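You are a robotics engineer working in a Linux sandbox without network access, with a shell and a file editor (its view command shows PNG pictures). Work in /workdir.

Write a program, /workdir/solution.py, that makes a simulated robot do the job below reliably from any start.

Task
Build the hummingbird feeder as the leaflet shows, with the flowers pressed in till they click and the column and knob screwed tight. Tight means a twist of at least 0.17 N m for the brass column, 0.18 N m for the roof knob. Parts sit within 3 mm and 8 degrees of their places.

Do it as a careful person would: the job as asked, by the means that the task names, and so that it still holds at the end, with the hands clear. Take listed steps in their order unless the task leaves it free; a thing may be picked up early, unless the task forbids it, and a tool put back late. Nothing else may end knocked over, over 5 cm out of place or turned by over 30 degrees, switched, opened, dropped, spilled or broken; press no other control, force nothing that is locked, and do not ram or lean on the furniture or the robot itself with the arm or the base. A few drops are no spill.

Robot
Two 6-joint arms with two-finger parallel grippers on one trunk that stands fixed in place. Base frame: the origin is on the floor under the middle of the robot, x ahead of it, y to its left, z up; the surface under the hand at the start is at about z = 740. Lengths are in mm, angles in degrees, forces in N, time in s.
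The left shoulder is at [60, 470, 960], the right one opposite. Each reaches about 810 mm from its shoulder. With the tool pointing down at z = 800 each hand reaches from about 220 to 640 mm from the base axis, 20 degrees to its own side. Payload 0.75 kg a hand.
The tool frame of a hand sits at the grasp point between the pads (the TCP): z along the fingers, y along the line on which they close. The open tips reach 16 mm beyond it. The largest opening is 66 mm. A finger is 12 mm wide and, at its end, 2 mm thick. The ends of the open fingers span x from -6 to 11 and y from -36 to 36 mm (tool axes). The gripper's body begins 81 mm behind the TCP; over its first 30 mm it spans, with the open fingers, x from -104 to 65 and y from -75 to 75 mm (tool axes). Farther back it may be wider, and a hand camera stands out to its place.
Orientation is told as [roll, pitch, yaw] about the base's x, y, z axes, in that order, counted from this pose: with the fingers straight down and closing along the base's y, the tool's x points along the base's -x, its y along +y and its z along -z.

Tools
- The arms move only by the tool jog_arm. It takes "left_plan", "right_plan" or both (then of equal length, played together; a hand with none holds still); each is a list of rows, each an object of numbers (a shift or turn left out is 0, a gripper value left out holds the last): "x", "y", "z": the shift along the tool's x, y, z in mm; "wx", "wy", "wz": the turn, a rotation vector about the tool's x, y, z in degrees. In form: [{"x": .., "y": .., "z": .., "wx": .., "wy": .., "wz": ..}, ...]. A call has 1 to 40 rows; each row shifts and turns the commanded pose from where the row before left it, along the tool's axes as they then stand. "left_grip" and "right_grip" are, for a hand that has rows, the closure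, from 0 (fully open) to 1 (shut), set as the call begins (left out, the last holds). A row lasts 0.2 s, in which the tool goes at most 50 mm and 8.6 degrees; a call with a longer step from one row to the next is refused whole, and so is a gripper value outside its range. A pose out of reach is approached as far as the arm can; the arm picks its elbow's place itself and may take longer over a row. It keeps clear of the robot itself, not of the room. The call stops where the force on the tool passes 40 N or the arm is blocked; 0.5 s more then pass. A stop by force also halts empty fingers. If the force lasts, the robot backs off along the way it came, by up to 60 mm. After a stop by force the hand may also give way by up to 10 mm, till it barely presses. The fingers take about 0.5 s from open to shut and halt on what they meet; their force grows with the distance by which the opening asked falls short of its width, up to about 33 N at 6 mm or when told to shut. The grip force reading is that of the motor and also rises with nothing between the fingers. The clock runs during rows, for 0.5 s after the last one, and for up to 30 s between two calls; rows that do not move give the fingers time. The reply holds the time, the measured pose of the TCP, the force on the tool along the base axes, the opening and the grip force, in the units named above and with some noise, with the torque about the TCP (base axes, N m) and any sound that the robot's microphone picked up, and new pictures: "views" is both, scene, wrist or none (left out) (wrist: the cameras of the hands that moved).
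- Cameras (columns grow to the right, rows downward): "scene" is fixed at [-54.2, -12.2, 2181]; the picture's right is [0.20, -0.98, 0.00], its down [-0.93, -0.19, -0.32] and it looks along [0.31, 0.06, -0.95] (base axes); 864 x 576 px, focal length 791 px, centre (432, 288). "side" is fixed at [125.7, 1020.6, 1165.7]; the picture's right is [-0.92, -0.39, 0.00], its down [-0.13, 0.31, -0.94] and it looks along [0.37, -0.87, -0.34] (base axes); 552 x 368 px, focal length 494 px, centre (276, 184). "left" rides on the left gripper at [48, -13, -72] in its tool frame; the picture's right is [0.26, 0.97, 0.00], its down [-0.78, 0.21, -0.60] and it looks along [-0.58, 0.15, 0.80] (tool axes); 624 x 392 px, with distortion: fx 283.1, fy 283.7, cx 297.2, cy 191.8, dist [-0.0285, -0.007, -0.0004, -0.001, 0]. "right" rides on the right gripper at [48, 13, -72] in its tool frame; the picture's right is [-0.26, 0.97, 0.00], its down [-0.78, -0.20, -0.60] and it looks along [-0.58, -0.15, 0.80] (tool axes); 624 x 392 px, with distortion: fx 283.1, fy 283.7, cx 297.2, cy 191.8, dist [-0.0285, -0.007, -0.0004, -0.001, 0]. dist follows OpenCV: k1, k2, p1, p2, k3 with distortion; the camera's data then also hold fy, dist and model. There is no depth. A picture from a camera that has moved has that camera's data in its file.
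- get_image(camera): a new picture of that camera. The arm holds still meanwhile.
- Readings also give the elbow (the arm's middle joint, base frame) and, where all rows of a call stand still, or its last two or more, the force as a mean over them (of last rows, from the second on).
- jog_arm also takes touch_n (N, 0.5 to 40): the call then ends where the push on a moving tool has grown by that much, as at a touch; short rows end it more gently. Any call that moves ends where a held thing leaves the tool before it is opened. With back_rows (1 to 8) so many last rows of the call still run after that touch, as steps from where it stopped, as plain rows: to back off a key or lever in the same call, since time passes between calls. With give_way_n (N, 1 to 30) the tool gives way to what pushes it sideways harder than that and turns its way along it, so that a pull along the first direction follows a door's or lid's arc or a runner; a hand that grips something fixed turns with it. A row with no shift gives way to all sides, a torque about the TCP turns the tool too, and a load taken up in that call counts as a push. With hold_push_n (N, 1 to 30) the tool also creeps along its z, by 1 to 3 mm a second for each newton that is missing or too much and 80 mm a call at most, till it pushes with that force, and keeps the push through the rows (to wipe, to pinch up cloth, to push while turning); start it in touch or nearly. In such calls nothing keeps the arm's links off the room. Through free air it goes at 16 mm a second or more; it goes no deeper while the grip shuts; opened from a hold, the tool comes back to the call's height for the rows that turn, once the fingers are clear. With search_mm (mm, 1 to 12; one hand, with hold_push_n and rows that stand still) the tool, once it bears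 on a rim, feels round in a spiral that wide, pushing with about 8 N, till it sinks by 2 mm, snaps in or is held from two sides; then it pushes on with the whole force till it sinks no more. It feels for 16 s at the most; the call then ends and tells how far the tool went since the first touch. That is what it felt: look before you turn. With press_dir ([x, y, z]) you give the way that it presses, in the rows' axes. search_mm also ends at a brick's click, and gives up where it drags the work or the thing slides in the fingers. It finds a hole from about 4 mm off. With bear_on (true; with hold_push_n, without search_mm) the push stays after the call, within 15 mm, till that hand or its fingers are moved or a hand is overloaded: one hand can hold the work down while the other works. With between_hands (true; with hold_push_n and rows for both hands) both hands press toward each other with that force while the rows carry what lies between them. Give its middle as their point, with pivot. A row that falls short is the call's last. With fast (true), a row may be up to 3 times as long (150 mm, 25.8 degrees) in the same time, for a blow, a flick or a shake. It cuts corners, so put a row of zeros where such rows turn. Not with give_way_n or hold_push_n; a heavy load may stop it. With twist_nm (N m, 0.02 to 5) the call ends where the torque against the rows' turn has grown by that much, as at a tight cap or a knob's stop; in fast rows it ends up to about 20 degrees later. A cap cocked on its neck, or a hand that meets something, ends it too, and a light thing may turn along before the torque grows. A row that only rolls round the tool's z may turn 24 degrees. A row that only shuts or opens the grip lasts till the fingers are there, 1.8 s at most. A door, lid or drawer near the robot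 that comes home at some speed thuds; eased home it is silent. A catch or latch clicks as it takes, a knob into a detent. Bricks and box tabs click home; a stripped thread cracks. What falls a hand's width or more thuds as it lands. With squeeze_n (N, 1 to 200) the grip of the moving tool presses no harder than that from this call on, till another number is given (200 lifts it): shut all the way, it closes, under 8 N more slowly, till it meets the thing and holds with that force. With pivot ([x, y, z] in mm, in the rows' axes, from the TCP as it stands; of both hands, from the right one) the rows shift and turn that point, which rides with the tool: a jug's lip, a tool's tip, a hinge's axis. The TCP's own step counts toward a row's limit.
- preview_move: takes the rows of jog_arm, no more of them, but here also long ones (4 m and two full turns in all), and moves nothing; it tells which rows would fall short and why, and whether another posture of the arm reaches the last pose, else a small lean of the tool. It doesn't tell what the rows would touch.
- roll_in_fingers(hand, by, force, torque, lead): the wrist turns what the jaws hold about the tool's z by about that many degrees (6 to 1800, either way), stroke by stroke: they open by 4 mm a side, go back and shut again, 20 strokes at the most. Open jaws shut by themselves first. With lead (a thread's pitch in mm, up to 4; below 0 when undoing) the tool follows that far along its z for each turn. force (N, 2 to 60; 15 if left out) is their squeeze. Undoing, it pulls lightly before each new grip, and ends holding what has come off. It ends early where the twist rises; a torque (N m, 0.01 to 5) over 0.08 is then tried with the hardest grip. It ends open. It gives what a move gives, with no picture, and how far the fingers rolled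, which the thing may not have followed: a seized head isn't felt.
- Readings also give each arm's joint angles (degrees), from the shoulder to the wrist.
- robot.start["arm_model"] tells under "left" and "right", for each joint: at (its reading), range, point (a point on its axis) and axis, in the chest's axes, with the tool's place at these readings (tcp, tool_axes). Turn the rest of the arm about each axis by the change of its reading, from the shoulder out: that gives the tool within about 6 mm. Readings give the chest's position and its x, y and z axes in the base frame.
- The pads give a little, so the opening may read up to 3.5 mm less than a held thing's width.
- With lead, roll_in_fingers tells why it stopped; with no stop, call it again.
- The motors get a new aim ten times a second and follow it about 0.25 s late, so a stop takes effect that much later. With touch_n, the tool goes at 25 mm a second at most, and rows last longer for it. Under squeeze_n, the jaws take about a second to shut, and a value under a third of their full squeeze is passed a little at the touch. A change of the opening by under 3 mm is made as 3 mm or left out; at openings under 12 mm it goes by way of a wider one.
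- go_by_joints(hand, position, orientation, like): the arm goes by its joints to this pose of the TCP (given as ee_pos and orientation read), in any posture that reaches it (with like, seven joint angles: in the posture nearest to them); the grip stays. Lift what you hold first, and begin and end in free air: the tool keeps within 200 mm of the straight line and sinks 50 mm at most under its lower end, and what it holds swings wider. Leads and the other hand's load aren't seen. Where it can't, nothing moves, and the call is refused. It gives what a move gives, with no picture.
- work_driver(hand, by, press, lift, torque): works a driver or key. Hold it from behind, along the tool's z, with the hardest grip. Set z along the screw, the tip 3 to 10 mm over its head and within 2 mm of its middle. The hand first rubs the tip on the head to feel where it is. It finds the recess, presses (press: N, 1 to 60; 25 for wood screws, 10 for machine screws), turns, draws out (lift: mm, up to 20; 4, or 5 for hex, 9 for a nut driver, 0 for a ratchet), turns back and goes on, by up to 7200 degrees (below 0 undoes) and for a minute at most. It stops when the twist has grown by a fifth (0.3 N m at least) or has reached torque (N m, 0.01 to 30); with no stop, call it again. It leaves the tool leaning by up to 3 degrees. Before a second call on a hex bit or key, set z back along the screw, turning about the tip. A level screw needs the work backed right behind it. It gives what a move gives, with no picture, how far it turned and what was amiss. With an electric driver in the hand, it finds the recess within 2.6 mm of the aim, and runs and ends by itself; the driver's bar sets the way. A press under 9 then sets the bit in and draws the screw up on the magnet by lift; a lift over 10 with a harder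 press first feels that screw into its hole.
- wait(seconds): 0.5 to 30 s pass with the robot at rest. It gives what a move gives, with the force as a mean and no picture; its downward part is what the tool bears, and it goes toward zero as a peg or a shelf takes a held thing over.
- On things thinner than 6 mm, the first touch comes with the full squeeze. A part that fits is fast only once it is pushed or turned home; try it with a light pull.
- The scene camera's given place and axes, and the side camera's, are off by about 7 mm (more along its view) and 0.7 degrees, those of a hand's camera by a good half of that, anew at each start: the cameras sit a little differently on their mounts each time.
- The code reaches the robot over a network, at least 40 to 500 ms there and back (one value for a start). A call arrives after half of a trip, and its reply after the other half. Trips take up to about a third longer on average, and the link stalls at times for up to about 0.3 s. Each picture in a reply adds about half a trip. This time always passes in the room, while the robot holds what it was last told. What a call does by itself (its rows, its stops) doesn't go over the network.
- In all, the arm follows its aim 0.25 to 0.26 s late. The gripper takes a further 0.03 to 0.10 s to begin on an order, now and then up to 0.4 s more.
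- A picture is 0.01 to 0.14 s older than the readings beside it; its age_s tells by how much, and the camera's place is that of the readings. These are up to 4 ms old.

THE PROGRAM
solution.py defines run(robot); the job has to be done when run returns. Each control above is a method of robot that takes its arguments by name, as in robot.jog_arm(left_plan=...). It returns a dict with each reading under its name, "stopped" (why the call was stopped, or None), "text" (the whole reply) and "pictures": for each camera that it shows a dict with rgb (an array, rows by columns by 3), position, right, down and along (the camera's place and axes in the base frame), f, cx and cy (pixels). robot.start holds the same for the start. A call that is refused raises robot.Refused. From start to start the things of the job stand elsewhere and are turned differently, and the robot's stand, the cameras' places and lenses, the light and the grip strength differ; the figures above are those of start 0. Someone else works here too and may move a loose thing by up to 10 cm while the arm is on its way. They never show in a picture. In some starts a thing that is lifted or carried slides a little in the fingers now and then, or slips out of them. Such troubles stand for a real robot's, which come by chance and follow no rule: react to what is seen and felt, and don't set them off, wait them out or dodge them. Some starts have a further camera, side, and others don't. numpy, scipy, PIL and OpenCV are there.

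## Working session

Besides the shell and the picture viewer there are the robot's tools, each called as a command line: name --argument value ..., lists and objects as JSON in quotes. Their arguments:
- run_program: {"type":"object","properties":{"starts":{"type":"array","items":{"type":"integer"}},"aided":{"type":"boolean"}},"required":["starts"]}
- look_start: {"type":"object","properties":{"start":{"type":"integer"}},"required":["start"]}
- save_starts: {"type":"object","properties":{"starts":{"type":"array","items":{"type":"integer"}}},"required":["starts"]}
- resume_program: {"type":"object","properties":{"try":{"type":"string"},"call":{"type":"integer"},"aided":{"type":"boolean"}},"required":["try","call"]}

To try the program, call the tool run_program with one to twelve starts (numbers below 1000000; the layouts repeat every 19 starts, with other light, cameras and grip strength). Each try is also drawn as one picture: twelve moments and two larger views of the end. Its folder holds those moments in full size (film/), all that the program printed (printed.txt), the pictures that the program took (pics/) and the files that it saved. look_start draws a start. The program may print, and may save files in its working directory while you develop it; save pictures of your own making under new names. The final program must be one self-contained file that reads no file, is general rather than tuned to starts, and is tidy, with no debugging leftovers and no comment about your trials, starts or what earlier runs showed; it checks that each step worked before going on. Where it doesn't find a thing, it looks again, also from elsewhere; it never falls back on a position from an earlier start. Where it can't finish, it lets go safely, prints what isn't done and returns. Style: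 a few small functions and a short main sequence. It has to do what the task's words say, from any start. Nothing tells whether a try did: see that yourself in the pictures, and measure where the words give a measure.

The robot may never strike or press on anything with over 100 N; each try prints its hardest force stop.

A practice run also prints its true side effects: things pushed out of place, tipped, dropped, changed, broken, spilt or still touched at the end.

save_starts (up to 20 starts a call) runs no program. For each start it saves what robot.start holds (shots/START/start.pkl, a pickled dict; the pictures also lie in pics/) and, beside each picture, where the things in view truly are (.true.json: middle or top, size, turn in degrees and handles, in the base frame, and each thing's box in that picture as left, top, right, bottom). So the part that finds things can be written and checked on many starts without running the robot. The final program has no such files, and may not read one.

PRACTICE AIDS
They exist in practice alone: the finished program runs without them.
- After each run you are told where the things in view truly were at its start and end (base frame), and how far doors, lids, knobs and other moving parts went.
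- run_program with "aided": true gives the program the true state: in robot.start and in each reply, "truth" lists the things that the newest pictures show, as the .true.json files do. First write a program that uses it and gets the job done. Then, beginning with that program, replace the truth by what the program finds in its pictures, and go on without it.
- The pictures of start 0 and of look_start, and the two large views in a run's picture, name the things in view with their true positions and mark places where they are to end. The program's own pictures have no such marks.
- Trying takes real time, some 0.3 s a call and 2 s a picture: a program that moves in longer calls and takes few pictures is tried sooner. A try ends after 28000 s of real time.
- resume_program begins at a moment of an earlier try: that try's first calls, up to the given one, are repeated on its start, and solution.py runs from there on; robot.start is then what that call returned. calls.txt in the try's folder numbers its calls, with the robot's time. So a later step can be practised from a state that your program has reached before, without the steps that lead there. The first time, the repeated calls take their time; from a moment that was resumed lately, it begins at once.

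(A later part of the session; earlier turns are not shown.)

```bash
cd /workdir; cat src/a_geometry.py src/b_vision.py
```

```text
"""Builds the hummingbird feeder with two arms. Lengths are in mm, angles in degrees, poses are 4 x 4 matrices."""
import copy
import itertools
import operator

import cv2
import numpy as np
from numpy.linalg import inv, norm
from scipy.sparse import coo_matrix
from scipy.sparse.csgraph import connected_components
from scipy.spatial import ConvexHull, cKDTree
from scipy.spatial.transform import Rotation

TABLE = 740.0
UP = np.array([0, 0, 1.0])
HERE = np.eye(4)
DOWN = np.diag([-1.0, 1, -1, 1])
first = operator.itemgetter(0)


class Trouble(Exception):
    """A step did not work."""


# ---------------------------------------------------------------- poses

def pose(shift=(0, 0, 0), turn=(0, 0, 0)):
    """The pose made of a shift and a rotation vector or matrix."""
    T = np.eye(4)
    T[:3, :3] = Rotation.from_rotvec(turn, degrees=True).as_matrix() if np.ndim(turn) == 1 else turn
    T[:3, 3] = shift
    return T


def spin(axis, angle):
    """The turn about the x, y or z axis."""
    i, j = {'x': (1, 2), 'y': (2, 0), 'z': (0, 1)}[axis]
    T = np.eye(4)
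    T[i, i] = T[j, j] = np.cos(np.radians(angle))
    T[j, i] = np.sin(np.radians(angle))
    T[i, j] = -T[j, i]
    return T


def lift(height):
    return pose(UP * height)


def twist(T):
    """The shift and the rotation vector of a pose, as six numbers."""
    return np.r_[T[:3, 3], Rotation.from_matrix(T[:3, :3]).as_rotvec(degrees=True)]


def untwist(x):
    return pose(x[:3], x[3:])


def apply(T, points):
    return np.asarray(points) @ T[:3, :3].T + T[:3, 3]


def unit(v):
    return v / (norm(v, axis=-1, keepdims=True) + 1e-12)


def wrap(angle, period=360):
    return (angle + period / 2) % period - period / 2


def bearing(v):
    return np.degrees(np.arctan2(v[1], v[0]))


def lean(T):
    """The angle between a pose's z axis and the vertical."""
    return np.degrees(np.arccos(np.clip(T[2, 2], -1, 1)))


def between(A, B, step=10.0):
    """Poses along the straight way from A to B."""
    x = twist(inv(A) @ B)
    n = int(max(norm(x[:3]) / step, norm(x[3:]) / 4)) + 1
    return [A @ untwist(x * k / n) for k in range(1, n + 1)]


# ---------------------------------------------------------------- shapes

def ring(radius, z, n, at=(0, 0)):
    a = (np.arange(n) + .5) * 2 * np.pi / n
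    return np.c_[at[0] + radius * np.cos(a), at[1] + radius * np.sin(a), np.full(n, float(z))]


def line(a, b, n):
    """Points of a straight edge, each with its direction."""
    return np.c_[a + np.outer((np.arange(n) + .5) / n, b - a), np.tile(unit(b - a), (n, 1))]


class Lump:
    """A convex body, perhaps with a hole, that hides what lies behind it."""

    def __init__(self, corners, hole=None):
        planes = ConvexHull(corners).equations
        self.planes = planes[np.unique(planes.round(4), axis=0, return_index=True)[1]]
        self.hole = hole
        self.fixed = np.zeros((0, 6))

    def edges(self, eye):
        return self.fixed

    def span(self, points, rays, grow):
        """How far along each ray it enters and leaves the body."""
        room = grow - (points @ self.planes[:, :3].T + self.planes[:, 3])
        rate = rays @ self.planes[:, :3].T
        t = room / np.where(np.abs(rate) < 1e-9, 1e-9, rate)
        return np.where(rate <= -1e-9, t, -1e9).max(1), np.where(rate > -1e-9, t, 1e9).min(1)


class Solid(Lump):
    """An upright cone or prism. `show` names the edges to look for: bottom rim, top rim, walls."""

    def __init__(self, r0, z0, r1, z1, show='btw', sides=0, at=(0, 0), hole=None):
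        self.ends, self.at, self.contour = ((r0, z0), (r1, z1)), np.array(at, float), 'w' in show and not sides
        corner = 1 / np.cos(np.pi / sides) if sides else 1
        low, high = (ring(r * corner, z, sides or 24, at) for r, z in self.ends)
        super().__init__(np.r_[low, high], hole)
        edges = [self.fixed] + ([hole.fixed] if hole else [])
        for rim, corners, (r, z) in zip('bt', (low, high), self.ends):
            if rim in show and sides:
                edges += [line(a, b, 2 + int(norm(a - b) / 6)) for a, b in zip(corners, np.roll(corners, 1, 0))]
            elif rim in show:
                n = 10 + int(r * .7)
                edges.append(np.c_[ring(r, z, n, at), np.cross(UP, ring(1, 0, n))])
        if 'w' in show and sides:
            edges += [line(a, b, 2 + int(norm(a - b) / 7)) for a, b in zip(low, high)]
        self.fixed = np.concatenate(edges)

    def edges(self, eye):
        (r0, z0), (r1, z1) = self.ends
        away = eye[:2] - self.at
        cos = (r0 + (r1 - r0) * (eye[2] - z0) / (z1 - z0)) / norm(away)
        if not self.contour or abs(cos) >= 1:
            return self.fixed
        sides = [np.array([np.cos(a), np.sin(a)]) for a in np.radians(bearing(away)) + np.arccos(cos) * np.array([-1, 1])]
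        return np.concatenate([self.fixed] + [line(np.r_[self.at + r0 * u, z0], np.r_[self.at + r1 * u, z1], 6) for u in sides])


class Placed:
    """A solid at a pose within a larger shape."""

    def __init__(self, solid, T):
        self.solid, self.pose, self.back = solid, T, inv(T)
        self.hole = solid.hole and Placed(solid.hole, T)

    def edges(self, eye):
        edges = self.solid.edges(apply(self.back, eye))
        return np.c_[apply(self.pose, edges[:, :3]), edges[:, 3:] @ self.back[:3, :3]]

    def span(self, points, rays, grow):
        return self.solid.span(apply(self.back, points), rays @ self.pose[:3, :3], grow)


def hidden(solids, points, eye, grow=-.2):
    """Which points the solids hide from the eye."""
    far = norm(eye - points, axis=1)
    rays = (eye - points) / far[:, None]
    out = np.zeros(len(points), bool)
    for solid in solids:
        enter, leave = solid.span(points, rays, grow)
        enter, leave = np.maximum(enter, .3), np.minimum(leave, far)
        hit = enter < leave
        if solid.hole:
            first, last = solid.hole.span(points, rays, .3 - min(grow, 0))
            hit &= (enter < first) | (leave > last)
        out |= hit
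    return out


FINGER = [[(8, 0, 16), (8, 2, 16), (-1, 0, 16), (-1, 2, 16), (19.5, 5.5, -40), (19.5, 26.5, -40), (-29, 7.6, -62), (-29, 30, -62)],
          [(x, y, z) for x, z in ((20, -40), (27, -44), (31, -51), (31, -58), (22, -80), (-20, -80), (-20, -60)) for y in (6.5, 36)]]
FINGER_EDGES = [((8.46, 2.74, 14), (16.35, 19.67, -25), 14), ((7.5, 0, 15.8), (0, -.1, 15.4), 4), ((-2.54, .17, 12), (-23.08, 5.91, -45), 14)]


def both_fingers(points, width):
    return [(np.array(points) + [0, width / 2, 0]) * [1, side, 1] for side in (-1, 1)]
from a_geometry import *  # BUILD


# ---------------------------------------------------------------- pictures

def camera_pose(picture):
    axes = np.array([picture['right'], picture['down'], picture['along']]).T
    return pose(picture['position'], Rotation.from_matrix(axes).as_matrix())


class View:
    """A picture of a hand's camera, freed of distortion, with the joint readings that go with it."""

    def __init__(self, arm, picture):
        self.focal, self.middle = np.array([picture['f'], picture['fy']]), np.array([picture['cx'], picture['cy']])
        self.size = np.array(picture['rgb'].shape[1::-1])
        K = np.r_[np.c_[np.diag(self.focal), self.middle], [UP]]
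        maps = cv2.initUndistortRectifyMap(K, np.array(picture['dist'], float), None, K, self.size.tolist(), cv2.CV_32F)
        self.rgb = cv2.remap(picture['rgb'], *maps, cv2.INTER_CUBIC, borderMode=cv2.BORDER_REPLICATE)
        self.tone = cv2.GaussianBlur(np.sqrt(self.rgb.astype(np.float32) * 255), (0, 0), .6)
        self.arm, self.q = arm, backward(arm.shoulder, camera_pose(picture) @ inv(arm.stated_mount), arm.q)
        self.fingers = [Lump(c) for piece in FINGER for c in both_fingers(piece, arm.width)]
        self.others = []
        self.locate()

    def locate(self):
        self.tool = self.arm.tool(self.q)
        self.camera = self.tool @ self.arm.mount()
        self.eye = self.camera[:3, 3]

    def project(self, points):
        p = (points - self.eye) @ self.camera[:3, :3]
        return p[..., :2] / np.maximum(p[..., 2:], 1) * self.focal + self.middle

    def rays(self, pixels):
        """Directions in the camera's own axes."""
        return unit(np.c_[(pixels - self.middle) / self.focal, np.ones(len(pixels))])

    def sees(self, points, blockers=()):
        pixels = self.project(points)
        free = ((pixels > 4) & (pixels < self.size - 5)).all(1)
        for solids, T in [(self.fingers, self.tool), *self.others, *blockers]:
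            free[free] = ~hidden(solids, apply(inv(T), points[free]), apply(inv(T), self.eye), grow=1.)
        return free

    def outline(self, solids, T, blockers=()):
        """The visible edge points of a shape at a pose, with their pixels and their normals in the picture."""
        eye = apply(inv(T), self.eye)
        edges = np.concatenate([solid.edges(eye) for solid in solids])
        edges = edges[~hidden(solids, edges[:, :3], eye)]
        edges = edges[self.sees(apply(T, edges[:, :3]), blockers)]
        return (edges[:, :3], *self.normals(edges, T))

    def normals(self, edges, T):
        pixels = self.project(apply(T, edges[:, :3]))
        along = unit(self.project(apply(T, edges[:, :3] + .1 * edges[:, 3:])) - pixels)
        return pixels, np.c_[-along[:, 1], along[:, 0]]

    def slopes(self, pixels, normals, reach):
        """Steps along each normal, and how fast the picture changes at each of them."""
        steps = np.arange(-np.ceil(reach) - 1, np.ceil(reach) + 1.01, .5)
        grid = pixels[:, None] + steps[:, None] * normals[:, None]
        profile = sum(sample(self.tone, grid + k * normals[:, None, ::-1] * [1, -1]) for k in (-1, 0, 1)) / 3
        return steps[1:-1], norm(profile[:, 2:] - profile[:, :-2], axis=2)

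    def nearest_edges(self, pixels, normals, sigma):
        """How far along each normal the likeliest edge of the picture lies, and a weight from 0 to 1."""
        steps, slope = self.slopes(pixels, normals, 2.5 * sigma)
        a, b, c = slope[:, :-2], slope[:, 1:-1], slope[:, 2:]
        peak = (b >= a) & (b > c)
        offset = steps[1:-1] + .25 * (a - c) / np.minimum(a - 2 * b + c, -1e-6) * peak
        weight = peak * b ** 2 / (b ** 2 + 36) * np.exp(-.5 * (offset / sigma) ** 2)
        best = np.arange(len(pixels)), weight.argmax(1)
        return offset[best], weight[best]

    def rates(self, points, pixels, normals, T, nudges):
        """How far each edge point moves along its normal when the shape's pose is nudged."""
        return np.array([((self.project(apply(T @ untwist(.01 * x), points)) - pixels) * normals).sum(1) / .01 for x in nudges]).T


def sample(image, pixels):
    return cv2.remap(image, pixels.astype(np.float32), None, cv2.INTER_LINEAR, borderMode=cv2.BORDER_REPLICATE)


def slide(solids, guess, shots, reach, blockers=()):
    """Tries every level shift of a shape within reach; returns the pose that meets the most edges, and its score."""
    shifts = np.array(list(itertools.product(np.linspace(-reach, reach, 21), repeat=2)))
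    score, count = np.zeros(len(shifts)), 5
    for view, carrier in shots:
        points, pixels, normals = view.outline(solids, carrier @ guess, blockers)
        if len(points):
            level = np.c_[guess[:2, :3], np.zeros((2, 3))]
            moves = view.rates(points, pixels, normals, carrier @ guess, level) @ shifts.T
            steps, slope = view.slopes(pixels, normals, min(60, np.abs(moves).max()))
            index = np.clip(np.rint(2 * (moves - steps[0])).astype(int), 0, len(steps) - 1)
            score += np.take_along_axis(slope / (slope + 10), index, 1).sum(0)
            count += len(points)
    return pose([*shifts[score.argmax()], 0]) @ guess, score.max() / count


def align(solids, guess, shots, spread, sigmas, blockers=()):
    """Moves a shape until its edges lie on those of the pictures; returns its pose and the share of edges that match.

    A shot is a view and the pose of what carries the shape in it. `spread` tells how far off the guess may be.
    """
    x, spread = np.zeros(6), np.array(spread, float)
    for sigma in sigmas:
        T, rows = guess @ untwist(x), [np.zeros((0, 8))]
        for view, carrier in shots:
            points, pixels, normals = view.outline(solids, carrier @ T, blockers)
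            if len(points):
                rates = view.rates(points, pixels, normals, carrier @ T, np.eye(6))
                rows.append(np.column_stack([rates, *view.nearest_edges(pixels, normals, sigma)]))
        rows = np.concatenate(rows)
        rates, offset, weight = rows[:, :6], rows[:, 6], rows[:, 7]
        weighted = rates.T * weight / sigma ** 2
        step = np.linalg.solve(weighted @ rates + np.diag(spread ** -2), weighted @ offset - x / spread ** 2)
        x = twist(untwist(x) @ untwist(step))
    return guess @ untwist(x), weight.sum() / (len(weight) + 5)


# ---------------------------------------------------------------- calibration

ERROR_SPREAD = np.array([1.2, .4, .4, 3.5, 2, 3] + [3, 3, 3, .35, .35, .35] + [3, 3, 3])


def features(view):
    """Directions and descriptors of a picture's distinct spots."""
    keys, marks = cv2.SIFT_create(contrastThreshold=.02).detectAndCompute(cv2.cvtColor(view.rgb, cv2.COLOR_RGB2GRAY), None)
    rays, mount = view.rays(np.array([key.pt for key in keys]) - .25), view.arm.mount()
    free = ~hidden(view.fingers, apply(mount, 300 * rays), mount[:3, 3], grow=4)
    return rays[free], np.sqrt(marks / marks.sum(1, keepdims=True))[free]


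def matches(a, b):
    likeness = a @ b.T
    best, (second, first) = likeness.argmax(1), np.partition(likeness, -2, axis=1)[:, -2:].T
    good = np.flatnonzero((likeness.argmax(0)[best] == np.arange(len(a))) & (1 - first < .6 * (1 - second)))
    return np.c_[good, best[good]]


def descend(residuals, x, spread, scales):
    """Robust least squares, with x drawn toward zero as its spread tells."""
    for scale in scales:
        r = residuals(x)
        rates = np.array([residuals(x + .01 * e) - r for e in np.eye(len(x))]) / .01
        weighted = rates / (scale ** 2 + r ** 2)
        x = x - np.linalg.solve(weighted @ rates.T + np.diag(spread ** -2), weighted @ r + x / spread ** 2)
    return x


def finger_misfit(views):
    """Finds the open fingers, which all views of one hand share; returns their misfit as a function of the mount's errors."""
    still = copy.copy(views[0])
    still.tone = np.median([view.tone for view in views], 0)
    edges = np.concatenate([line(*ends, n) for a, b, n in FINGER_EDGES for ends in both_fingers([a, b], 66)])

    def seen(errors):
        still.camera = still.arm.stated_mount @ untwist(errors)
        still.eye = still.camera[:3, 3]
        return still.normals(edges, HERE)

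    def settle(errors):
        for sigma in (4, 3, 2, 1.5, 1, 1, 1):
            pixels, normals = seen(errors)
            offset, weight = still.nearest_edges(pixels, normals, sigma)
            misfit = lambda e: (((seen(e)[0] - pixels) * normals).sum(1) - offset) * np.sqrt(weight)
            errors = descend(misfit, errors, ERROR_SPREAD[6:12], [sigma])
        return weight.sum(), misfit

    starts = itertools.product((-6, -2, 2, 6), (-6, -2, 2, 6), (-3, 3), [0], [0], [0])
    return max((settle(np.array(start, float)) for start in starts), key=lambda found: found[0])[1]


def calibrate(arms, views):
    """Finds the errors of the joint readings, camera mounts and shoulders from spots that several pictures share."""
    rays, marks = zip(*map(features, views))
    first = np.cumsum([0] + [len(r) for r in rays])
    rays, owner = np.concatenate(rays), np.repeat(np.arange(len(views)), np.diff(first))
    pairs = (matches(marks[i], marks[j]) + first[[i, j]] for i, j in itertools.combinations(range(len(views)), 2))
    pairs = np.concatenate([p for p in pairs if len(p) >= 15])
    misfits = [finger_misfit([view for view in views if view.arm is arm]) for arm in arms]

    def sight(x):
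        for arm, errors in zip(arms, x.reshape(2, -1)):
            arm.errors = errors
        cameras = np.array([view.arm.tool(view.q) @ view.arm.mount() for view in views])[owner]
        return cameras[:, :3, 3], np.einsum('nij,nj->ni', cameras[:, :3, :3], rays)

    def pair_gaps(x):
        eyes, lines = sight(x)
        a, b = (np.cross(eyes[pairs[:, 1]] - eyes[pairs[:, 0]], lines[k]) for k in pairs.T)
        return views[0].focal[0] * (a * lines[pairs[:, 1]]).sum(1) / np.sqrt((a * a + b * b).sum(1))

    def track_gaps(x):
        eyes, lines = (a[used] for a in sight(x))
        across = np.eye(3) - lines[:, :, None] * lines[:, None]
        spots = np.linalg.solve((gather @ across.reshape(-1, 9)).reshape(-1, 3, 3) + 1e-9 * np.eye(3),
                                (gather @ np.einsum('nij,nj->ni', across, eyes))[..., None])[..., 0]
        return views[0].focal[0] * np.cross(unit(spots[track] - eyes), lines).ravel()

    def with_fingers(gaps):
        return lambda x: np.concatenate([gaps(x)] + [misfit(e[6:12]) for misfit, e in zip(misfits, x.reshape(2, -1))])

    spread = np.tile(ERROR_SPREAD, 2)
    x = descend(with_fingers(pair_gaps), np.zeros(30), spread, np.repeat([30, 20, 12, 8, 5, 3, 2, 1], 2))
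    good = pairs[np.abs(pair_gaps(x)) < 1]
    label = connected_components(coo_matrix((np.ones(len(good)), good.T), (len(rays),) * 2), directed=False)[1]
    used = np.flatnonzero(np.bincount(label)[label] >= 3)
    track = np.unique(label[used], return_inverse=True)[1]
    gather = coo_matrix((np.ones(len(used)), (track, np.arange(len(used))))).tocsr()
    gaps = track_gaps(descend(with_fingers(track_gaps), x, spread, [.5] * 5))
    for view in views:
        view.locate()
    print('calibration', len(pairs), len(good), len(used), np.median(np.abs(gaps)).round(3), *(np.r_[a.errors].round(2) for a in arms), sep='\n  ')  # DEV
    return len(good) > .25 * len(pairs) and np.median(np.abs(gaps)) < .3


# ---------------------------------------------------------------- the arms' geometry

ELBOW, FOREARM, HAND = np.array([59.55, 0, 300]), 300.0, 199.8
STRETCH = norm(ELBOW) + FOREARM
LOWEST, HIGHEST = np.array([-170, -100, 5, -170, -100, -170]), np.array([170, 67, 173, 170, 121, 170])


def forward(shoulder, q):
    elbow = pose(shoulder, HERE[:3, :3]) @ spin('z', q[0]) @ spin('y', q[1]) @ pose(ELBOW, HERE[:3, :3])
    T = elbow @ spin('y', q[2])
    T[:3, 3] += FOREARM * T[:3, 2]
    T = T @ spin('z', q[3]) @ spin('y', q[4]) @ spin('z', q[5])
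    T[:3, 3] += HAND * T[:3, 2]
    return T


def backward(shoulder, T, near):
    """The joint angles for a pose of the tool, with the wrist turned the way that is nearest to `near`."""
    wrist = T[:3, 3] - HAND * T[:3, 2] - shoulder
    far, upper, rake = norm(wrist), norm(ELBOW), np.arctan2(ELBOW[0], ELBOW[2])
    raised = np.arccos(min(1, (upper ** 2 + far ** 2 - FOREARM ** 2) / (2 * upper * far)))
    bent = np.arccos(min(1, (far ** 2 - upper ** 2 - FOREARM ** 2) / (2 * upper * FOREARM)))
    q = np.r_[bearing(wrist), np.degrees([np.arccos(wrist[2] / far) - raised - rake, bent + rake])]
    M = (spin('z', q[0]) @ spin('y', q[1] + q[2])).T @ T
    q = np.r_[q, bearing(M[:, 2]), lean(M), bearing(M[2, :2] * [-1, 1])]
    flipped = wrap(q * [1, 1, 1, 1, -1, 1] + [0, 0, 0, 180, 0, 180])
    return min(q, flipped, key=lambda option: np.abs(option - near)[3:5].sum())
```

```bash
cd /workdir; cat src/c_arm.py src/d_parts.py
```

```text
from b_vision import *  # BUILD


# ---------------------------------------------------------------- moving an arm

FINE = np.array([.04, .06, .06, .15, .1, .3])  # joint errors too small to chase
OPEN = 66.0
PAD = pose([3.5, 0, 8])  # the middle of the gripping pads, in the tool's frame


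def box(xs, ys, zs):
    axes = [np.linspace(low, high, 2 + int((high - low) / 22)) for low, high in (xs, ys, zs)]
    return np.array(list(itertools.product(*axes)))


BODY = np.concatenate([box((-30, 34), (-75, 75), (-130, -81)), box((-104, -30), (-25, 25), (-160, -100)),
                       box((34, 68), (-22, 22), (-100, -70)), box((-30, 30), (-35, 35), (-230, -130))])
FINGER_POINTS = np.concatenate([line(np.array(FINGER[0][k], float), np.array(FINGER[0][k + 4], float), 8)[:, :3] for k in range(4)]
                               + [line(np.array([3.5, 2, 16]), np.array([-5, 28, -50]), 8)[:, :3], *FINGER])


class Arm:
    """One arm: where it truly is, and commands that allow for its joints' friction."""

    def __init__(self, robot, side):
        self.robot, self.side, self.other = robot, side, None
        self.shoulder = np.array([60, 470 if side == 'left' else -470, 960.])
        self.errors = np.zeros(15)  # of the six joints, the camera's mount and the shoulder's place
        self.q = self.aim = np.array([0, 0, 90, 0, 90, 0.])
        self.slack = np.zeros(6)
        self.read(robot.start)
        self.forget_aim()
        self.stated_mount = inv(forward(self.shoulder, self.q)) @ camera_pose(robot.start['pictures'][side])
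        self.load = self.hold = None  # the part in the hand and its pose in the tool's frame

    def tool(self, q=None):
        return forward(self.shoulder + self.errors[12:], (self.q if q is None else q) + self.errors[:6])

    def mount(self):
        return self.stated_mount @ untwist(self.errors[6:12])

    def solve(self, T, near=None):
        return backward(self.shoulder + self.errors[12:], T, self.q if near is None else near) - self.errors[:6]

    def reach_left(self, T):
        return STRETCH - norm(T[:3, 3] - HAND * T[:3, 2] - self.shoulder - self.errors[12:])

    def friction(self, q):
        """How far each joint trails its command."""
        return np.array([.2, max(.4, .003 * (norm(forward(0 * UP, q)[:2, 3]) - 120)), .3, .2, .25, .25])

    def read(self, reply):
        turn = Rotation.from_euler('xyz', reply[self.side + '_orientation'], degrees=True).as_matrix()
        rough = np.delete(reply[self.side + '_joint angles'], 2) * np.where([1, 0, 0, 1, 0, 1], -np.sign(self.shoulder[1]), 1)
        q = backward(self.shoulder, pose(reply[self.side + '_ee_pos'], turn) @ DOWN, rough)
        self.slack, self.q = np.clip(self.slack - (q - self.q), -self.friction(q), self.friction(q)), q
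        self.width, self.reply = reply[self.side + '_width'], reply

    def call(self, control, **options):
        reply = getattr(self.robot, control)(**options)
        if self.side + '_ee_pos' in reply:
            self.read(reply)
            self.other.read(reply)
        return reply

    def forget_aim(self):
        """To be called when the robot has set the command to where the hand is."""
        self.aim, self.slack = self.q, np.zeros(6)

    def rows_to(self, aim):
        """The rows that take the command to these joint angles."""
        A, B = forward(self.shoulder, self.aim), forward(self.shoulder, aim)
        x = twist(inv(A) @ B)
        n = 1 + int(max(norm(x[:3]) / 45, norm(x[3:]) / 8))
        stops = [untwist(x * k / n) for k in range(n + 1)]
        self.aim, self.slack = aim, self.slack + aim - self.aim
        return [dict(zip(('x', 'y', 'z', 'wx', 'wy', 'wz'), twist(inv(C) @ D).tolist())) for C, D in zip(stops, stops[1:])]

    def rows(self, goals, gain=1.0):
        """The rows that take the joints through these angles, each command leading its goal by the friction."""
        rows, last, lead, sag = [], self.q, self.slack, self.aim - self.q - self.slack
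        for goal in goals:
            way = goal - last
            needed = .8 * self.friction(goal) * np.tanh(way / FINE)
            lead = np.where((np.abs(way) > FINE) & (lead * np.sign(way) > np.abs(needed)), lead, needed)
            rows += self.rows_to(last + gain * way + sag + lead)
            last = goal
        return rows

    def push(self, shift=(0, 0, 0), turn=(0, 0, 0), step=10.0, **options):
        """Shifts and turns the command in the base's axes, however the hand follows."""
        A = self.tool(self.aim)
        B = pose(A[:3, 3] + shift, turn) @ pose(turn=A[:3, :3])
        return self.jog([row for T in between(A, B, step) for row in self.rows_to(self.solve(T, self.aim))], **options)

    def jog(self, rows, opening=None, **options):
        """Plays rows; returns why they were stopped, if they were."""
        if opening is not None:
            options[self.side + '_grip'] = float(np.clip(1 - opening / OPEN, 0, 1))
        for k in range(0, len(rows), 40):
            reply = self.call('jog_arm', **{self.side + '_plan': rows[k:k + 40]}, **options)
            if reply['stopped'] or 'short' in reply['text'] or 'hold_push_n' in options:
                self.robot.remarks(reply) and print('  jog:', self.side, self.robot.remarks(reply)[:260])  # DEV
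                self.forget_aim()
                return reply['stopped']

    def move(self, T, step=30.0, **options):
        """Goes straight to a pose of the tool."""
        goals = [self.q]
        for P in between(self.tool(), T, step):
            goals.append(self.solve(P, goals[-1]))
        return self.jog(self.rows(goals[1:]), **options)

    def tip(self, T):
        """Where the load's origin, or else the middle of the pads, is with the tool at T."""
        return (T @ (self.hold if self.load else PAD))[:3, 3]

    def miss(self, T):
        """The shift of the tip and the turn, in the base's axes, by which the tool is off a pose."""
        now = self.tool()
        return np.r_[self.tip(now) - self.tip(T), twist(now @ inv(T))[3:]]

    def settle(self, T, across=.8, height=2.0, tries=6):
        """Corrects until the tip is this near to its place."""
        for _ in range(tries):
            miss = self.miss(T)
            if norm(miss[:2]) < across and abs(miss[2]) < height and norm(miss[3:]) < across + .3:
                return True
            self.jog(self.rows([self.solve(T)], gain=.75))
        return False

    def grip(self, opening, **options):
        self.jog([{}], opening=opening, **options)

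    def look(self):
        view = View(self, self.call('get_image', camera=self.side)['pictures'][self.side])
        view.others = [([Lump(c) for piece in FINGER for c in both_fingers(piece, self.other.width)] + [Lump(BODY)], self.other.tool())]
        return view

    def hand_points(self, width=None):
        return np.concatenate([BODY, *both_fingers(FINGER_POINTS, self.width if width is None else width)])

    def points(self, q, width=None):
        """Points all over the hand, its load and the forearm, in the base frame."""
        T = self.tool(q)
        elbow = self.shoulder + apply(spin('z', q[0]) @ spin('y', q[1]), ELBOW)
        points = [apply(T, self.hand_points(width)), line(elbow, apply(T, -HAND * UP), 8)[:, :3]]
        return np.concatenate(points + ([apply(T @ self.hold, self.load.kind.skin)] if self.load else []))
from c_arm import *  # BUILD


# ---------------------------------------------------------------- the parts

class Kind:
    """The shape of a part, with its origin in the middle of its underside, and where and how wide it is gripped."""

    def __init__(self, name, solids, sides, grip, width):
        self.name, self.solids, self.sides, self.grip, self.width = name, solids, sides, grip, width
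        self.height = max(solid.ends[1][1] for solid in solids)
        self.radius = max(norm(solid.at) + r for solid in solids for r, z in solid.ends)
        self.skin = np.concatenate([ring(r, z, 4 + int(r * .8), solid.at) for solid in solids
                                    for r, z in np.linspace(*solid.ends, 2 + int(norm(np.subtract(*solid.ends)) / 10))])


def hub(bottom, top):
    return Solid(13, bottom, 13, top, 'tw', 4, hole=Solid(6.5, -1, 6.5, top, 't', 4))


def cup(radius, height):
    return Solid(radius, 0, radius, height, 'bt', hole=Solid(radius - 3.5, 4, radius - 3.5, height, 't'))


PORTS = [(43, 0), (0, 43), (-43, 0), (0, -43)]
POST, STUD = 152, 169.5
FOOT = Kind('foot', [Solid(59.6, 0, 59.6, 11.5, 'bt'), Solid(6, 11.5, 6, POST, 'tw', 4), Solid(3.6, POST, 3.6, STUD, 'tw')], 4, 135, 12)
MOAT = Kind('ant moat', [cup(40, 20), hub(4, 34)], 4, 28, 26)
SPACER = Kind('spacer', [Solid(15, 0, 15, 34, hole=Solid(8.8, -1, 8.8, 34, 't'))], 0, 26, 30)
PERCH = Kind('perch ring', [Solid(78, 2.5, 78, 3, 't', hole=Solid(72, -1, 72, 3, 't')), hub(0, 20)], 4, 16, 26)
BASIN = Kind('basin', [cup(61, 28), hub(4, 28)], 4, 22, 26)
COVER = Kind('cover', [Solid(63, 0, 63, 5, 'bt'), hub(5, 20)] + [Solid(4.5, 2, 4.5, 5, 't', at=at) for at in PORTS], 4, 16, 26)
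ROOF = Kind('roof', [Solid(67.7, 0, 67.7, 3, 'bt'), Solid(67.7, 3, 13, 21, ''), Solid(13, 21, 13, 34, hole=Solid(4.5, 0, 4.5, 34, 't'))], 0, 31, 26)
FLOWER = Kind('flower', [Solid(3.5, 0, 3.5, 12, 'bw'), Solid(7.6, 12, 7.6, 22, 'bw')]
              + [Solid(5.2, 22.4, 5.2, 24.6, 'bt', at=at) for at in apply(spin('z', 30), ring(8.7, 0, 6))[:, :2]], 6, 24, 28)
COLUMN = Kind('column', [Solid(11, 0, 11, 55, sides=6), Solid(3.6, 55, 3.6, 84, 'tw')], 6, 27, 23)
KNOB = Kind('knob', [Solid(8.8, 0, 8.8, 6, 'bw'), Solid(13.2, 6, 13.2, 17, sides=8), Solid(13.2, 17, 1.9, 30, 't', 8)], 8, 14, 27)


class Part:
    def __init__(self, kind, T):
        self.kind, self.pose = kind, T

    def shape(self):
        return self.kind.solids, self.pose

    def points(self):
        return apply(self.pose, self.kind.skin)
```

```bash
cd /workdir; cat src/e_paths.py src/f_job.py src/g_steps.py
```

```text
from d_parts import *  # BUILD


# ---------------------------------------------------------------- finding a way

USUAL = np.array([0, 0, 90, 0, 60, 0])
CRUISE = 800.0  # what stands on the table is lower than this, but for the feeder and the leaflets


def heading(arm, point, tilt=0.0, swing=0.0, roll=0.0):
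    """The tool at a point: tilted from straight down to point away from the shoulder, swung sideways, rolled about itself."""
    point = np.array(point, float)
    return pose(point) @ spin('z', bearing(point - arm.shoulder) + swing) @ spin('y', -tilt) @ DOWN @ spin('z', roll + swing)


def facing(arm, point, distance, *angles):
    """The pose from which the hand's camera sees a point well."""
    return heading(arm, point, *angles) @ pose([.3 * distance, 0, -distance])


def strain(arm, T):
    """How awkward a pose is for an arm: 0 if it is easy, infinite if it is out of reach."""
    spare = arm.reach_left(T)
    if spare < 7:
        return np.inf
    q = arm.solve(T, USUAL)
    if (q < LOWEST).any() or (q > HIGHEST).any() or abs(q[4]) < 10:
        return np.inf
    return max(0, 25 - spare) + max(0, 25 - abs(q[4])) + max(0, abs(q[5]) - 60) / 10 + max(0, abs(q[3]) - 45) / 10


class Room:
    """What a moving hand has to keep away from."""

    def __init__(self, arm, things, wall, floor):
        self.arm, self.wall, self.floor = arm, wall, floor
        self.things = cKDTree(np.concatenate([np.zeros((1, 3))] + [thing.points() for thing in things if thing not in (arm.load, arm.other.load)]))
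        self.partner = cKDTree(arm.other.points(arm.other.q))

    def gaps(self, points):
        """The room left to the things, the other arm, the floor of this move, the leaflets and the robot's stand."""
        x, z = points[:, 0], points[:, 2]
        return np.array([min(60, self.things.query(points, distance_upper_bound=60)[0].min()),
                         min(90, self.partner.query(points, distance_upper_bound=90)[0].min()) - 25,
                         (z - self.floor).min(), (self.wall + .25 * (z - TABLE) - x).min(), np.maximum(x - 200, z - 880).min()])

    def cramp(self, T, width):
        """A cost for how near the hand comes to things with the tool at T."""
        fingers, body = apply(T, np.concatenate(both_fingers(FINGER_POINTS, width))), apply(T, BODY)
        near = [min(self.things.query(points, distance_upper_bound=40)[0].min(), points[:, 2].min() - TABLE + spare)
                for points, spare in ((fingers, 9), (body, 5))]
        return 1.5 * max(0, 11 - near[0]) ** 2 + .2 * max(0, 26 - near[1]) ** 2

    def raised(self, T, height, pull):
        """A pose at this height over T, drawn toward the shoulder as far as the reach demands and by `pull` more."""
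        T = lift(max(0, height - T[2, 3])) @ T
        wrist = T[:3, 3] - HAND * T[:3, 2] - self.arm.shoulder
        excess = norm(wrist[:2]) - np.sqrt((STRETCH - 15) ** 2 - wrist[2] ** 2)
        return pose(-unit(wrist * [1, 1, 0]) * (max(0, excess) + pull)) @ T

    def way(self, goal):
        """Joint angles that lead from where the arm is to a pose."""
        arm, start, found = self.arm, self.arm.tool(), []
        end = arm.solve(goal, USUAL)
        enough = np.minimum(25, np.minimum(self.gaps(arm.points(arm.q)), self.gaps(arm.points(end))) - 2)
        for pulls, height in itertools.product(((0, 0), (0, 80), (80, 0), (90, 90), (180, 180)), (0, 880, 940, 1000, 1060, 1120)):
            over = [self.raised(T, height, pull) for T, pull in zip((start, goal), pulls)]
            stops = [arm.q, arm.solve(over[0]), arm.solve(over[1], end), end]
            path = [q for a, b in zip(stops, stops[1:]) for q in np.linspace(a, b, 2 + int(np.abs((b - a) * [1, 1, 1, .5, .5, .4]).max() / 3))[1:]]
            found.append(((self.gaps(np.concatenate([arm.points(q) for q in path])) - enough).min(), path))
            if found[-1][0] >= 0:
                break
        spare, path = max(found, key=lambda option: option[0])
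        if spare < -10:
            raise Trouble(f'no free way for the {arm.side} hand')
        return path
from e_paths import *  # BUILD

SURVEY = [((400, -30), 20, 0, 0), ((490, 70), 27, 28, 55), ((340, 110), 20, -90, -60), ((400, 200), 18, 75, 100), ((520, 260), 27, -22, -30),
          ((350, 330), -10, 0, -100), ((450, 400), 24, -65, 40), ((500, 500), 21, 45, -45), ((360, 500), -8, 0, 10)]


class Job:
    def __init__(self, robot):
        self.robot = robot
        self.arms = left, right = Arm(robot, 'left'), Arm(robot, 'right')
        left.other, right.other = right, left
        self.parts, self.wall, self.floor = [], 590.0, 915.0

    def room(self, arm, but=()):
        return Room(arm, [part for part in self.parts if part not in but], self.wall, self.floor)

    def travel(self, arm, T):
        stopped = arm.jog(arm.rows(self.room(arm).way(T)))
        if stopped:
            raise Trouble(f'the {arm.side} hand was stopped on its way: {stopped}')

    def park(self, arm):
        self.travel(arm, heading(arm, (330, .9 * arm.shoulder[1], 1020)))

    def survey_poses(self, arm):
        s = np.sign(arm.shoulder[1])
        return [facing(arm, (x, s * y, TABLE), 270, tilt, s * swing, s * roll) for (x, y), tilt, swing, roll in SURVEY]

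    def survey(self):
        views = []
        for arm in self.arms:
            self.park(arm.other)
            for T in self.survey_poses(arm):
                self.travel(arm, T)
                views.append(arm.look())
        return views

    def part(self, kind):
        return next(part for part in self.parts if part.kind is kind)
from f_job import *  # BUILD


def grasp(kind, tilt):
    """A pose of the tool in a part's frame, with the fingers closing along y."""
    return lift(kind.grip) @ spin('y', -tilt) @ DOWN @ inv(PAD)


def turned(T, sides):
    return [T @ spin('z', angle) for angle in np.arange(0, 360, 360 / (sides or 24))]


def facets(part):
    """The part's frame, turned about its axis so that the fingers can close along y."""
    if lean(part.pose) < 20 or lean(part.pose) > 160:
        return turned(part.pose @ spin('z', 30 * (part.kind is COLUMN)), part.kind.sides)
    return turned(part.pose @ spin('z', bearing(part.pose[2, :2])), 2)


def hardship(room, T, width, above):
    """How awkward and how cramped it is for a hand to come down to a pose."""
    cost = max(strain(room.arm, T), strain(room.arm, lift(above) @ T))
    return cost + room.cramp(T, width) if cost < np.inf else cost


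def plan(job, part, goals, above, arms=None, tilts=range(-90, 91, 5), best=0):
    """The easiest arm and grasp to take a part with, and the goal (a pose of the gripped frame) to bring it to."""
    options, width = [], part.kind.width + 9
    for arm in arms or job.arms:
        room = job.room(arm, but=[part])
        for tilt in tilts:
            G = grasp(part.kind, tilt)
            here, frame = min(((hardship(room, F @ G, width, 40), F) for F in facets(part)), key=first)
            if here < np.inf:
                there, goal = min(((hardship(room, F @ G, width, above), F) for F in goals), key=first)
                options.append((here + there + abs(tilt - best) / 2, arm, inv(part.pose) @ frame @ G, goal @ inv(frame) @ part.pose, here, there, tilt))
    cost, arm, G, goal, *rest = min(options, key=first)
    print('  plan', part.kind.name, arm.side, np.round(rest), arm.solve(part.pose @ G, USUAL).round(), arm.solve(goal @ G, USUAL).round())  # DEV
    return arm, G, goal


def pick(job, arm, part, G):
    job.travel(arm, part.pose @ G @ lift(-65))
    view = arm.look()
    before = part.pose
    part.pose, score = fit(part.kind.solids, part.pose, pose(part.pose[:3, 3]), [(view, HERE)], [3, 3, .7, .3, .3, 4])
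    print('  seen', twist(inv(before) @ part.pose), round(score, 2))  # DEV
    if score < .3:
        raise Trouble(f'the {part.kind.name} is not where it was')
    T = part.pose @ G
    arm.move(T @ lift(-25), opening=part.kind.width + 9)
    arm.settle(T @ lift(-25), 1.2, 4)
    arm.move(T, step=8)
    arm.settle(T, height=1.5)
    arm.grip(0)
    print('  gripped', arm.width, arm.miss(T)[:3])  # DEV
    arm.load, arm.hold = part, untwist(twist(inv(arm.tool()) @ T) * [1, 0, 1, 0, 1, 0]) @ inv(G)
    arm.move(lift(45) @ arm.tool())


def fit(solids, guess, pivot, shots, spread, sigmas=(3, 2, 1.5, 1, 1), blockers=()):
    """Like align, with the spread told in the axes of another frame."""
    offset = inv(pivot) @ guess
    T, score = align([Placed(solid, offset) for solid in solids], pivot, shots, spread, sigmas, blockers)
    return T @ offset, score


def check_hold(arm):
    view = arm.look()
    before = arm.hold
    arm.hold, score = fit(arm.load.kind.solids, arm.hold, PAD, [(view, view.tool)], [2, .3, 2, .5, 3, .5])
    print('  hold', twist(inv(before) @ arm.hold), round(score, 2), arm.width)  # DEV
    return view


def peck(arm, T, depth):
    """Sets the load down lightly at T; tells whether it sank this deep, and else lifts it again."""
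    arm.settle(lift(4) @ T, tries=3)
    asked = -depth - 1.5
    arm.move(lift(asked) @ T, step=2)
    level = before = arm.miss(T)[2]
    log = [arm.miss(T)[:3].round(1)]  # DEV
    for _ in range(3):
        if level < -depth:
            break
        arm.push(-4 * UP, step=2)
        asked, before, level = asked - 4, level, arm.miss(T)[2]
        log.append(level.round(1))  # DEV
        if level > before - 1:
            break
    print('   peck', *log, arm.reply[arm.side + '_wrist_force'])  # DEV
    if level >= -depth:
        arm.move(lift(4 + level - asked) @ T, step=4)
    return level < -depth


def feel_in(arm, T, depth, tries=range(10)):
    """Pecks at T and round it until the load sinks in."""
    return any(peck(arm, pose(.45 * k ** .5 * spin('z', 137.5 * k)[:3, 0]) @ T, depth) for k in tries)


def release(arm, back=60):
    part = arm.load
    part.pose = arm.tool() @ arm.hold
    arm.grip(part.kind.width + 9)
    arm.load = None


def vantage(job, arm, point, distance, tilts):
    """A pose from which this arm looks at a point, with the hand clear of everything."""
    room, options = job.room(arm), []
    for tilt, swing in itertools.product(tilts, range(-60, 61, 15)):
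        T = facing(arm, point, distance, tilt, swing, -swing)
        if strain(arm, T) < np.inf:
            options.append((strain(arm, T) + abs(swing) / 10 + 2 * max(0, 30 - room.gaps(arm.points(arm.solve(T, USUAL))).min()), T))
    return min(options, key=lambda option: option[0])[1]


def drag(arm, goal):
    """Slides the heavy foot over the table, taking about half of its weight."""
    start = arm.tool()
    for _ in range(12):
        if arm.reply[arm.side + '_wrist_force'][2] < -8 or arm.miss(start)[2] > 2:
            break
        arm.push(4 * UP)
    for _ in range(40):
        miss = -arm.miss(goal @ inv(arm.hold))
        if norm(miss[:2]) < 4 and abs(miss[5]) < 3:
            break
        share = min(.8, 25 / norm(miss[:2]), 12 / abs(miss[5]))
        arm.push([*miss[:2] * share, min(0, miss[2] + 2) / 2], miss[5] * share * UP, step=4)
    arm.slack = np.zeros(6)
    arm.push(arm.tool()[:3, 3] - arm.tool(arm.aim)[:3, 3] + 5 * UP, step=5)
```

```bash
cd /workdir; cat exp.py devkit.py sw.py solution.py dump.py
```

```text
from devkit import *
from g_steps import *
def tr(R,name): return [(t['centre'],t['yaw'],t['tilt']) for t in R.truth if name in t['name']]
def finish(job,arm,level):
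    foot=job.part(FOOT);part=arm.load
    now=inv(foot.pose)@arm.tool()@arm.hold
    P=apply(inv(arm.hold),arm.hand_points(part.kind.width+9));free=np.r_[P[(norm(P[:,:2],axis=1)<20)&(P[:,2]>60),2],999].min()
    low=max(level,STUD+6-free)
    if now[2,3]>low+3: arm.move(lift(low-now[2,3])@arm.tool(),step=6)
    release(arm);arm.move(arm.tool()@lift(-50));arm.move(lift(40)@arm.tool()@lift(-30),opening=66)
    part.pose=foot.pose@lift(level)@spin('z',90*round(bearing(now[:,0])/90))
def take(job,arm,part,G):
    for k in range(3):
        P=part.pose;pick(job,arm,part,G)
        if arm.width>10: return
        print('LOST');arm.load=None;arm.grip(66)
def built(job):
    foot=job.part(FOOT);return [p for p in job.parts if norm((p.pose-foot.pose)[:2,3])<60 and p not in [a.load for a in job.arms]]
def refit(job,views,blockers=()):
    foot=job.part(FOOT);on=built(job);shots=[(v,HERE) for v in views]
    solids=[Placed(s,inv(foot.pose)@p.pose) for p in on for s in p.kind.solids]
    B=list(blockers)
    T,s=slide(solids,foot.pose,shots,7,B);T,s=align(solids,T,shots,[3,3,.1,.1,.1,2],(3,2,1.5,1,1),B)
    D=T@inv(foot.pose);print('  refit',(T-foot.pose)[:2,3],twist(D)[5].round(1),round(s,2))
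    for p in on: p.pose=D@p.pose
def observe(job,arm,point):
    job.travel(arm.other,vantage(job,arm.other,point,120,[45,55]));v=arm.other.look();job.shots.append(v)
    refit(job,[job.last[arm.side],v],[(arm.load.kind.solids,arm.tool()@arm.hold)])
    H,s=align(arm.load.kind.solids,arm.hold,[(v,arm.tool())],[.7,.3,.7,.3,.3,.1],(3,2,1.5,1,1));print('  observed',twist(inv(arm.hold)@H)[:3],round(s,2));arm.hold=H
def after(job,arm):
    job.last={a.side:a.look() for a in job.arms};job.shots+=job.last.values();refit(job,job.last.values())
def stack(job,kinds):
    L,Rt=job.arms;foot=job.part(FOOT)
    for kind,level in((MOAT,18),(SPACER,52),(PERCH,86),(BASIN,106),(COVER,134)):
        if kind not in kinds: continue
        part=job.part(kind)
        arm,G,goal=plan(job,part,[foot.pose@lift(POST)@spin('z',a) for a in turns(kind)],35,best=30 if level<60 else 0)
        rel=inv(foot.pose)@goal
        job.park(arm.other)
        take(job,arm,part,G)
        job.travel(arm,lift(40)@goal@G);check_hold(arm)
        observe(job,arm,goal[:3,3])
        T=foot.pose@rel@inv(arm.hold)
        arm.settle(lift(26)@T,1.2,4)
        arm.move(lift(6)@T,step=4)
        assert feel_in(arm,T,4.5,range(20))
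        T=pose([*arm.miss(T)[:2],0])@T;z=arm.miss(T)[2]
        P=apply(inv(arm.hold),arm.hand_points(part.kind.width+9));free=np.r_[P[(norm(P[:,:2],axis=1)<20)&(P[:,2]>60),2],999].min()
        low=max(level+1,STUD+6-free)-POST
        for h in np.linspace(z,low,2+int((z-low)/25))[1:]: arm.move(lift(h)@T,step=5)
        print('  lowered',round(low),arm.miss(T))
        release(arm);arm.move(arm.tool()@lift(-45),step=15);arm.move(lift(25)@arm.tool()@lift(-30),opening=66)
        part.pose=foot.pose@lift(level-POST)@rel
        job.travel(arm,vantage(job,arm,apply(foot.pose,[0,0,140]),80,[35]));after(job,arm)

def true_pose(job,part):
    R=job.robot;c=[p for p in truth_parts(R.truth) if p.kind is part.kind and p.pose[2,3]<790]
    return min(c,key=lambda p:norm((p.pose-part.pose)[:3,3])).pose

def fetch(job,part,goals,above,**kw):
    for k in range(3):
        arm,G,goal=plan(job,part,goals,above,**kw)
        try:
            job.park(arm.other);pick(job,arm,part,G)
            if arm.width>10: return arm,goal
            print('LOST');arm.load=None;arm.grip(66)
        except Trouble as t: print(t)
        job.robot.get_image(camera='scene');job.travel(arm,vantage(job,arm,part.pose[:3,3],200,[10,20]));v=arm.look()
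        locate(job,part,v)
def locate(job,part,v):
    P=true_pose(job,part);P=pose([1,-9,1])@P;best=[]
    for a in range(0,60,10):
        T,s=slide(part.kind.solids,P@spin('z',a),[(v,HERE)],12);best.append(fit(part.kind.solids,T,pose(T[:3,3]),[(v,HERE)],[3,3,.7,2,2,6])[::-1])
    s,part.pose=max(best,key=first);print('  relocated',part.pose[:3,3],part.pose[:3,2],round(s,2));job.shots.append(v)
def begin(R,n):
    job=Job(R);job.views=job.survey();print('cal',calibrate(job.arms,job.views));job.floor=CRUISE
    job.parts=truth_parts(layout(n));shots=[(v,HERE) for v in job.views];job.shots=[]
    for p in job.parts:
        best=[]
        for a in (range(0,360//p.kind.sides,15) if p.kind in(FLOWER,KNOB,COLUMN) else [0]):
            T,s=slide(p.kind.solids,p.pose@spin('z',a),shots,14);best.append(fit(p.kind.solids,T,pose(T[:3,3]),shots,[3,3,2,.5,.5,6],(4,3,2,1.5,1,1))[::-1])
        s,T=max(best,key=first);print(' ',p.kind.name,(T-p.pose)[:3,3].round(1),round(s,2),end='');p.pose=T
    print();return job
def shift_foot(job,xy,yaw,arms):
    foot=job.part(FOOT);z=foot.pose[2,3]
    arm,G,goal=plan(job,foot,turned(pose([*xy,z],[0,0,yaw]),4),10,arms,range(25,45,5));job.park(arm.other)
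    T=foot.pose@G;job.travel(arm,T@lift(-40));arm.move(T,opening=25);arm.settle(T);arm.grip(0);arm.load,arm.hold=foot,inv(arm.tool())@foot.pose
    drag(arm,goal)
    release(arm);arm.move(arm.tool()@lift(-70),opening=66);foot.pose=pose([*foot.pose[:2,3],z],[0,0,bearing(foot.pose[:,0])])
    for a in job.arms: job.travel(a,vantage(job,a,apply(foot.pose,[0,0,130]),120,[40]))
    after(job,arm)
"""dev harness: logging robot wrapper, checkpoints, overlays"""
import sys,pickle,os,time,glob
sys.path.insert(0,'/workdir/src')
import numpy as np,cv2
np.set_printoptions(precision=2,suppress=True,linewidth=220)
class Logged:
    def __init__(s,robot,n0=0):
        s._r=robot;s.start=robot.start;s.Refused=robot.Refused;s.n=n0;s.f=open('calls.log','w');s.truth=robot.start.get('truth');s.clock=robot.start['clock']
    def remarks(s,rep):
        return ' / '.join(l for l in rep['text'].split('\n') if not l.startswith(('left_','right_','clock','chest','left joints','right joints','truth','stops so far')))
    def __getattr__(s,name):
        if name.startswith('_'): raise AttributeError(name)
        def f(**kw):
            s.n+=1;rep=getattr(s._r,name)(**kw);s.clock=rep.get('clock',s.clock)
            if rep.get('truth'): s.truth=rep['truth']
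            h=kw.get('hand') or kw.get('camera') or ('left' if 'left_plan' in kw else 'right')
            k={a:(len(b) if a.endswith('_plan') else b) for a,b in kw.items()}
            print(s.n,round(s.clock,1),name,k,'|',*[rep.get(h+x) for x in('_ee_pos','_orientation','_wrist_force','_moment','_width','_finger_force')],'|',rep.get('stopped'),s.remarks(rep),file=s.f,flush=True)
            return rep
        return f
def save(job,name):
    r=job.robot
    class P(pickle.Pickler):
        def persistent_id(s,o): return 'robot' if o is r else o.name if type(o).__name__=='Kind' else None
    for a in job.arms: a.reply={k:v for k,v in a.reply.items() if k!='pictures'}
    P(open(f'state_{name}.pkl','wb')).dump((r.n,job));print('== checkpoint',name,'call',r.n,'t',round(r.clock))
def load(robot,path):
    import d_parts as D
    KN={k.name:k for k in vars(D).values() if isinstance(k,D.Kind)}
    class U(pickle.Unpickler):
        def persistent_load(s,k): return robot if k=='robot' else KN[k]
    n,job=U(open(path,'rb')).load()
    for p in job.parts: p.kind=KN[p.kind.name]
    if robot is not None: robot.n=n
    return job
def overlay(view,items,name=None,scale=2):
    from a_geometry import apply
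    im=cv2.resize(view.rgb,None,fx=scale,fy=scale,interpolation=cv2.INTER_CUBIC)
    for S,T in items:
        X,U,N=view.outline(S,T,[o for o in items if o[0] is not S])
        for u in U: cv2.circle(im,tuple((((u+.5)*scale-.5)*16).astype(int)),12,(0,255,255),-1,cv2.LINE_AA,4)
    if name: cv2.imwrite(name,im[...,::-1])
    return im
TN={'feeder foot':'FOOT','ant moat':'MOAT','bamboo spacer':'SPACER','perch ring':'PERCH','nectar basin':'BASIN','feeder cover':'COVER','feeder roof':'ROOF','feeder flower':'FLOWER','brass column':'COLUMN','roof knob':'KNOB'}
def truth_parts(things):
    import d_parts as D
    out=[]
    for t in things:
        if t['name'] in TN:
            k=getattr(D,TN[t['name']]);out.append(D.Part(k,D.pose(t['centre'])@D.spin('z',t['yaw'])@D.spin('y',t['tilt'])@D.lift(-t['size'][2]/2)))
    return out
def layout(n):
    import json
    th={}
    for f in sorted(glob.glob(f'/workdir/shots/{n%19}/pics/*.true.json')):
        for t in json.load(open(f))['things']: th[(t['name'],tuple(t['centre']))]=t
    return list(th.values())
from exp import *
CELL=2.0
XS,YS,HS=np.arange(230,680,CELL),np.arange(-640,600,CELL),np.arange(0,100,3.)
def sweep(views,heights):
    grid=np.stack(np.meshgrid(XS,YS,indexing='ij'),-1)
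    masks=[]
    for v in views:
        px=np.stack(np.meshgrid(np.arange(0,v.size[0],4.),np.arange(0,v.size[1],4.)),-1)
        P=apply(v.camera,250*v.rays(px.reshape(-1,2)))
        masks.append(cv2.erode(cv2.resize(v.sees(P).reshape(px.shape[:2]).astype(np.uint8),v.size.tolist(),interpolation=0),np.ones((9,9))))
    out=[]
    for h in heights:
        N=0;S=0;Q=0;C=0;O=0
        for v,m in zip(views,masks):
            K=np.r_[np.c_[np.diag(v.focal),v.middle],[UP]]
            H=K@inv(v.camera)[:3]@np.array([[0,CELL,XS[0]],[CELL,0,YS[0]],[0,0,TABLE+h],[0,0,1]])
            warp=lambda im,**k:cv2.warpPerspective(im,H,(len(YS),len(XS)),flags=cv2.INTER_LINEAR|cv2.WARP_INVERSE_MAP)
            w=warp(m).astype(np.float32)*(np.hypot(*(grid-v.eye[:2]).transpose(2,0,1))<1.6*(v.eye[2]-TABLE-h))
            t=warp(v.tone);g=np.dstack([cv2.Sobel(t,-1,1,0),cv2.Sobel(t,-1,0,1)])/8
            e=cv2.blur((g*g).sum(2),(3,3))
            u=g*(w/np.sqrt(e+9))[...,None]
            N=N+w;S=S+u;Q=Q+(u*u).sum(2);C=C+t*w[...,None]
        out.append((N,cv2.blur(((S*S).sum(2)-Q)/np.maximum(N*(N-1),4),(3,3)),C/np.maximum(N,1)[...,None]))
    return [np.array(a) for a in zip(*out)]
if __name__=='__main__':
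    import time
    job=load(None,sys.argv[1]);t=time.time();N,A,C=sweep(job.views,HS);print(time.time()-t)
    best=A.argmax(0);top=A.max(0)
    cm=lambda a,hi:cv2.applyColorMap(np.clip(a/hi*255,0,255).astype(np.uint8),cv2.COLORMAP_TURBO)
    hm=cm(HS[best],100)*(top>.3)[...,None]
    col=(np.take_along_axis(C,best[None,...,None]*(top>.3)[None,...,None],0)[0]**2/255).astype(np.uint8)[...,::-1]
    im=np.vstack([x[::-1,::-1] for x in(col,hm.astype(np.uint8),cm(N[3],10))])
    cv2.imwrite('v/m.png',cv2.resize(im,None,fx=2,fy=2,interpolation=0))
import sys
sys.path.insert(0,'/workdir')
from exp import *
def run(robot):
    R=Logged(robot);job=begin(R,7);job.wall=575;L,Rt=job.arms;foot=job.part(FOOT);save(job,'survey')
    shift_foot(job,(415,72),45,[L]);save(job,'foot')
    col=job.part(COLUMN)
    arm,goal=fetch(job,col,turned(foot.pose@lift(STUD),0),20,arms=[Rt],best=60)
    job.travel(arm,lift(20)@goal@inv(arm.hold));job.shots.append(check_hold(arm));rel=inv(foot.pose)@goal;observe(job,arm,goal[:3,3]);T=foot.pose@rel@inv(arm.hold)
    save(job,'over')
    for d in((0,0),(1,0),(0,1),(-1,0),(0,-1),(2,0),(0,2),(-2,0),(0,-2),(3.5,0)):
        print(d,end='');peck(arm,pose([*d,0])@T,8) and arm.move(lift(5)@T,step=3)
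import json,glob,sys
for s in range(19):
    th={}
    for f in sorted(glob.glob(f'shots/{s}/pics/*.true.json')):
        for t in json.load(open(f))['things']:
            th[(t['name'],tuple(t['centre']))]=t
    print('== start',s,[f.split('_')[-1][:-10] for f in glob.glob(f'shots/{s}/pics/*.true.json')])
    for k,t in sorted(th.items()):
        print('  ',t['name'],t['centre'],t['size'],t['yaw'],t['tilt'],t['foot_top_z'],{k:v for k,v in t.items() if k not in('name','centre','size','yaw','tilt','foot_top_z','box')} or '')
```

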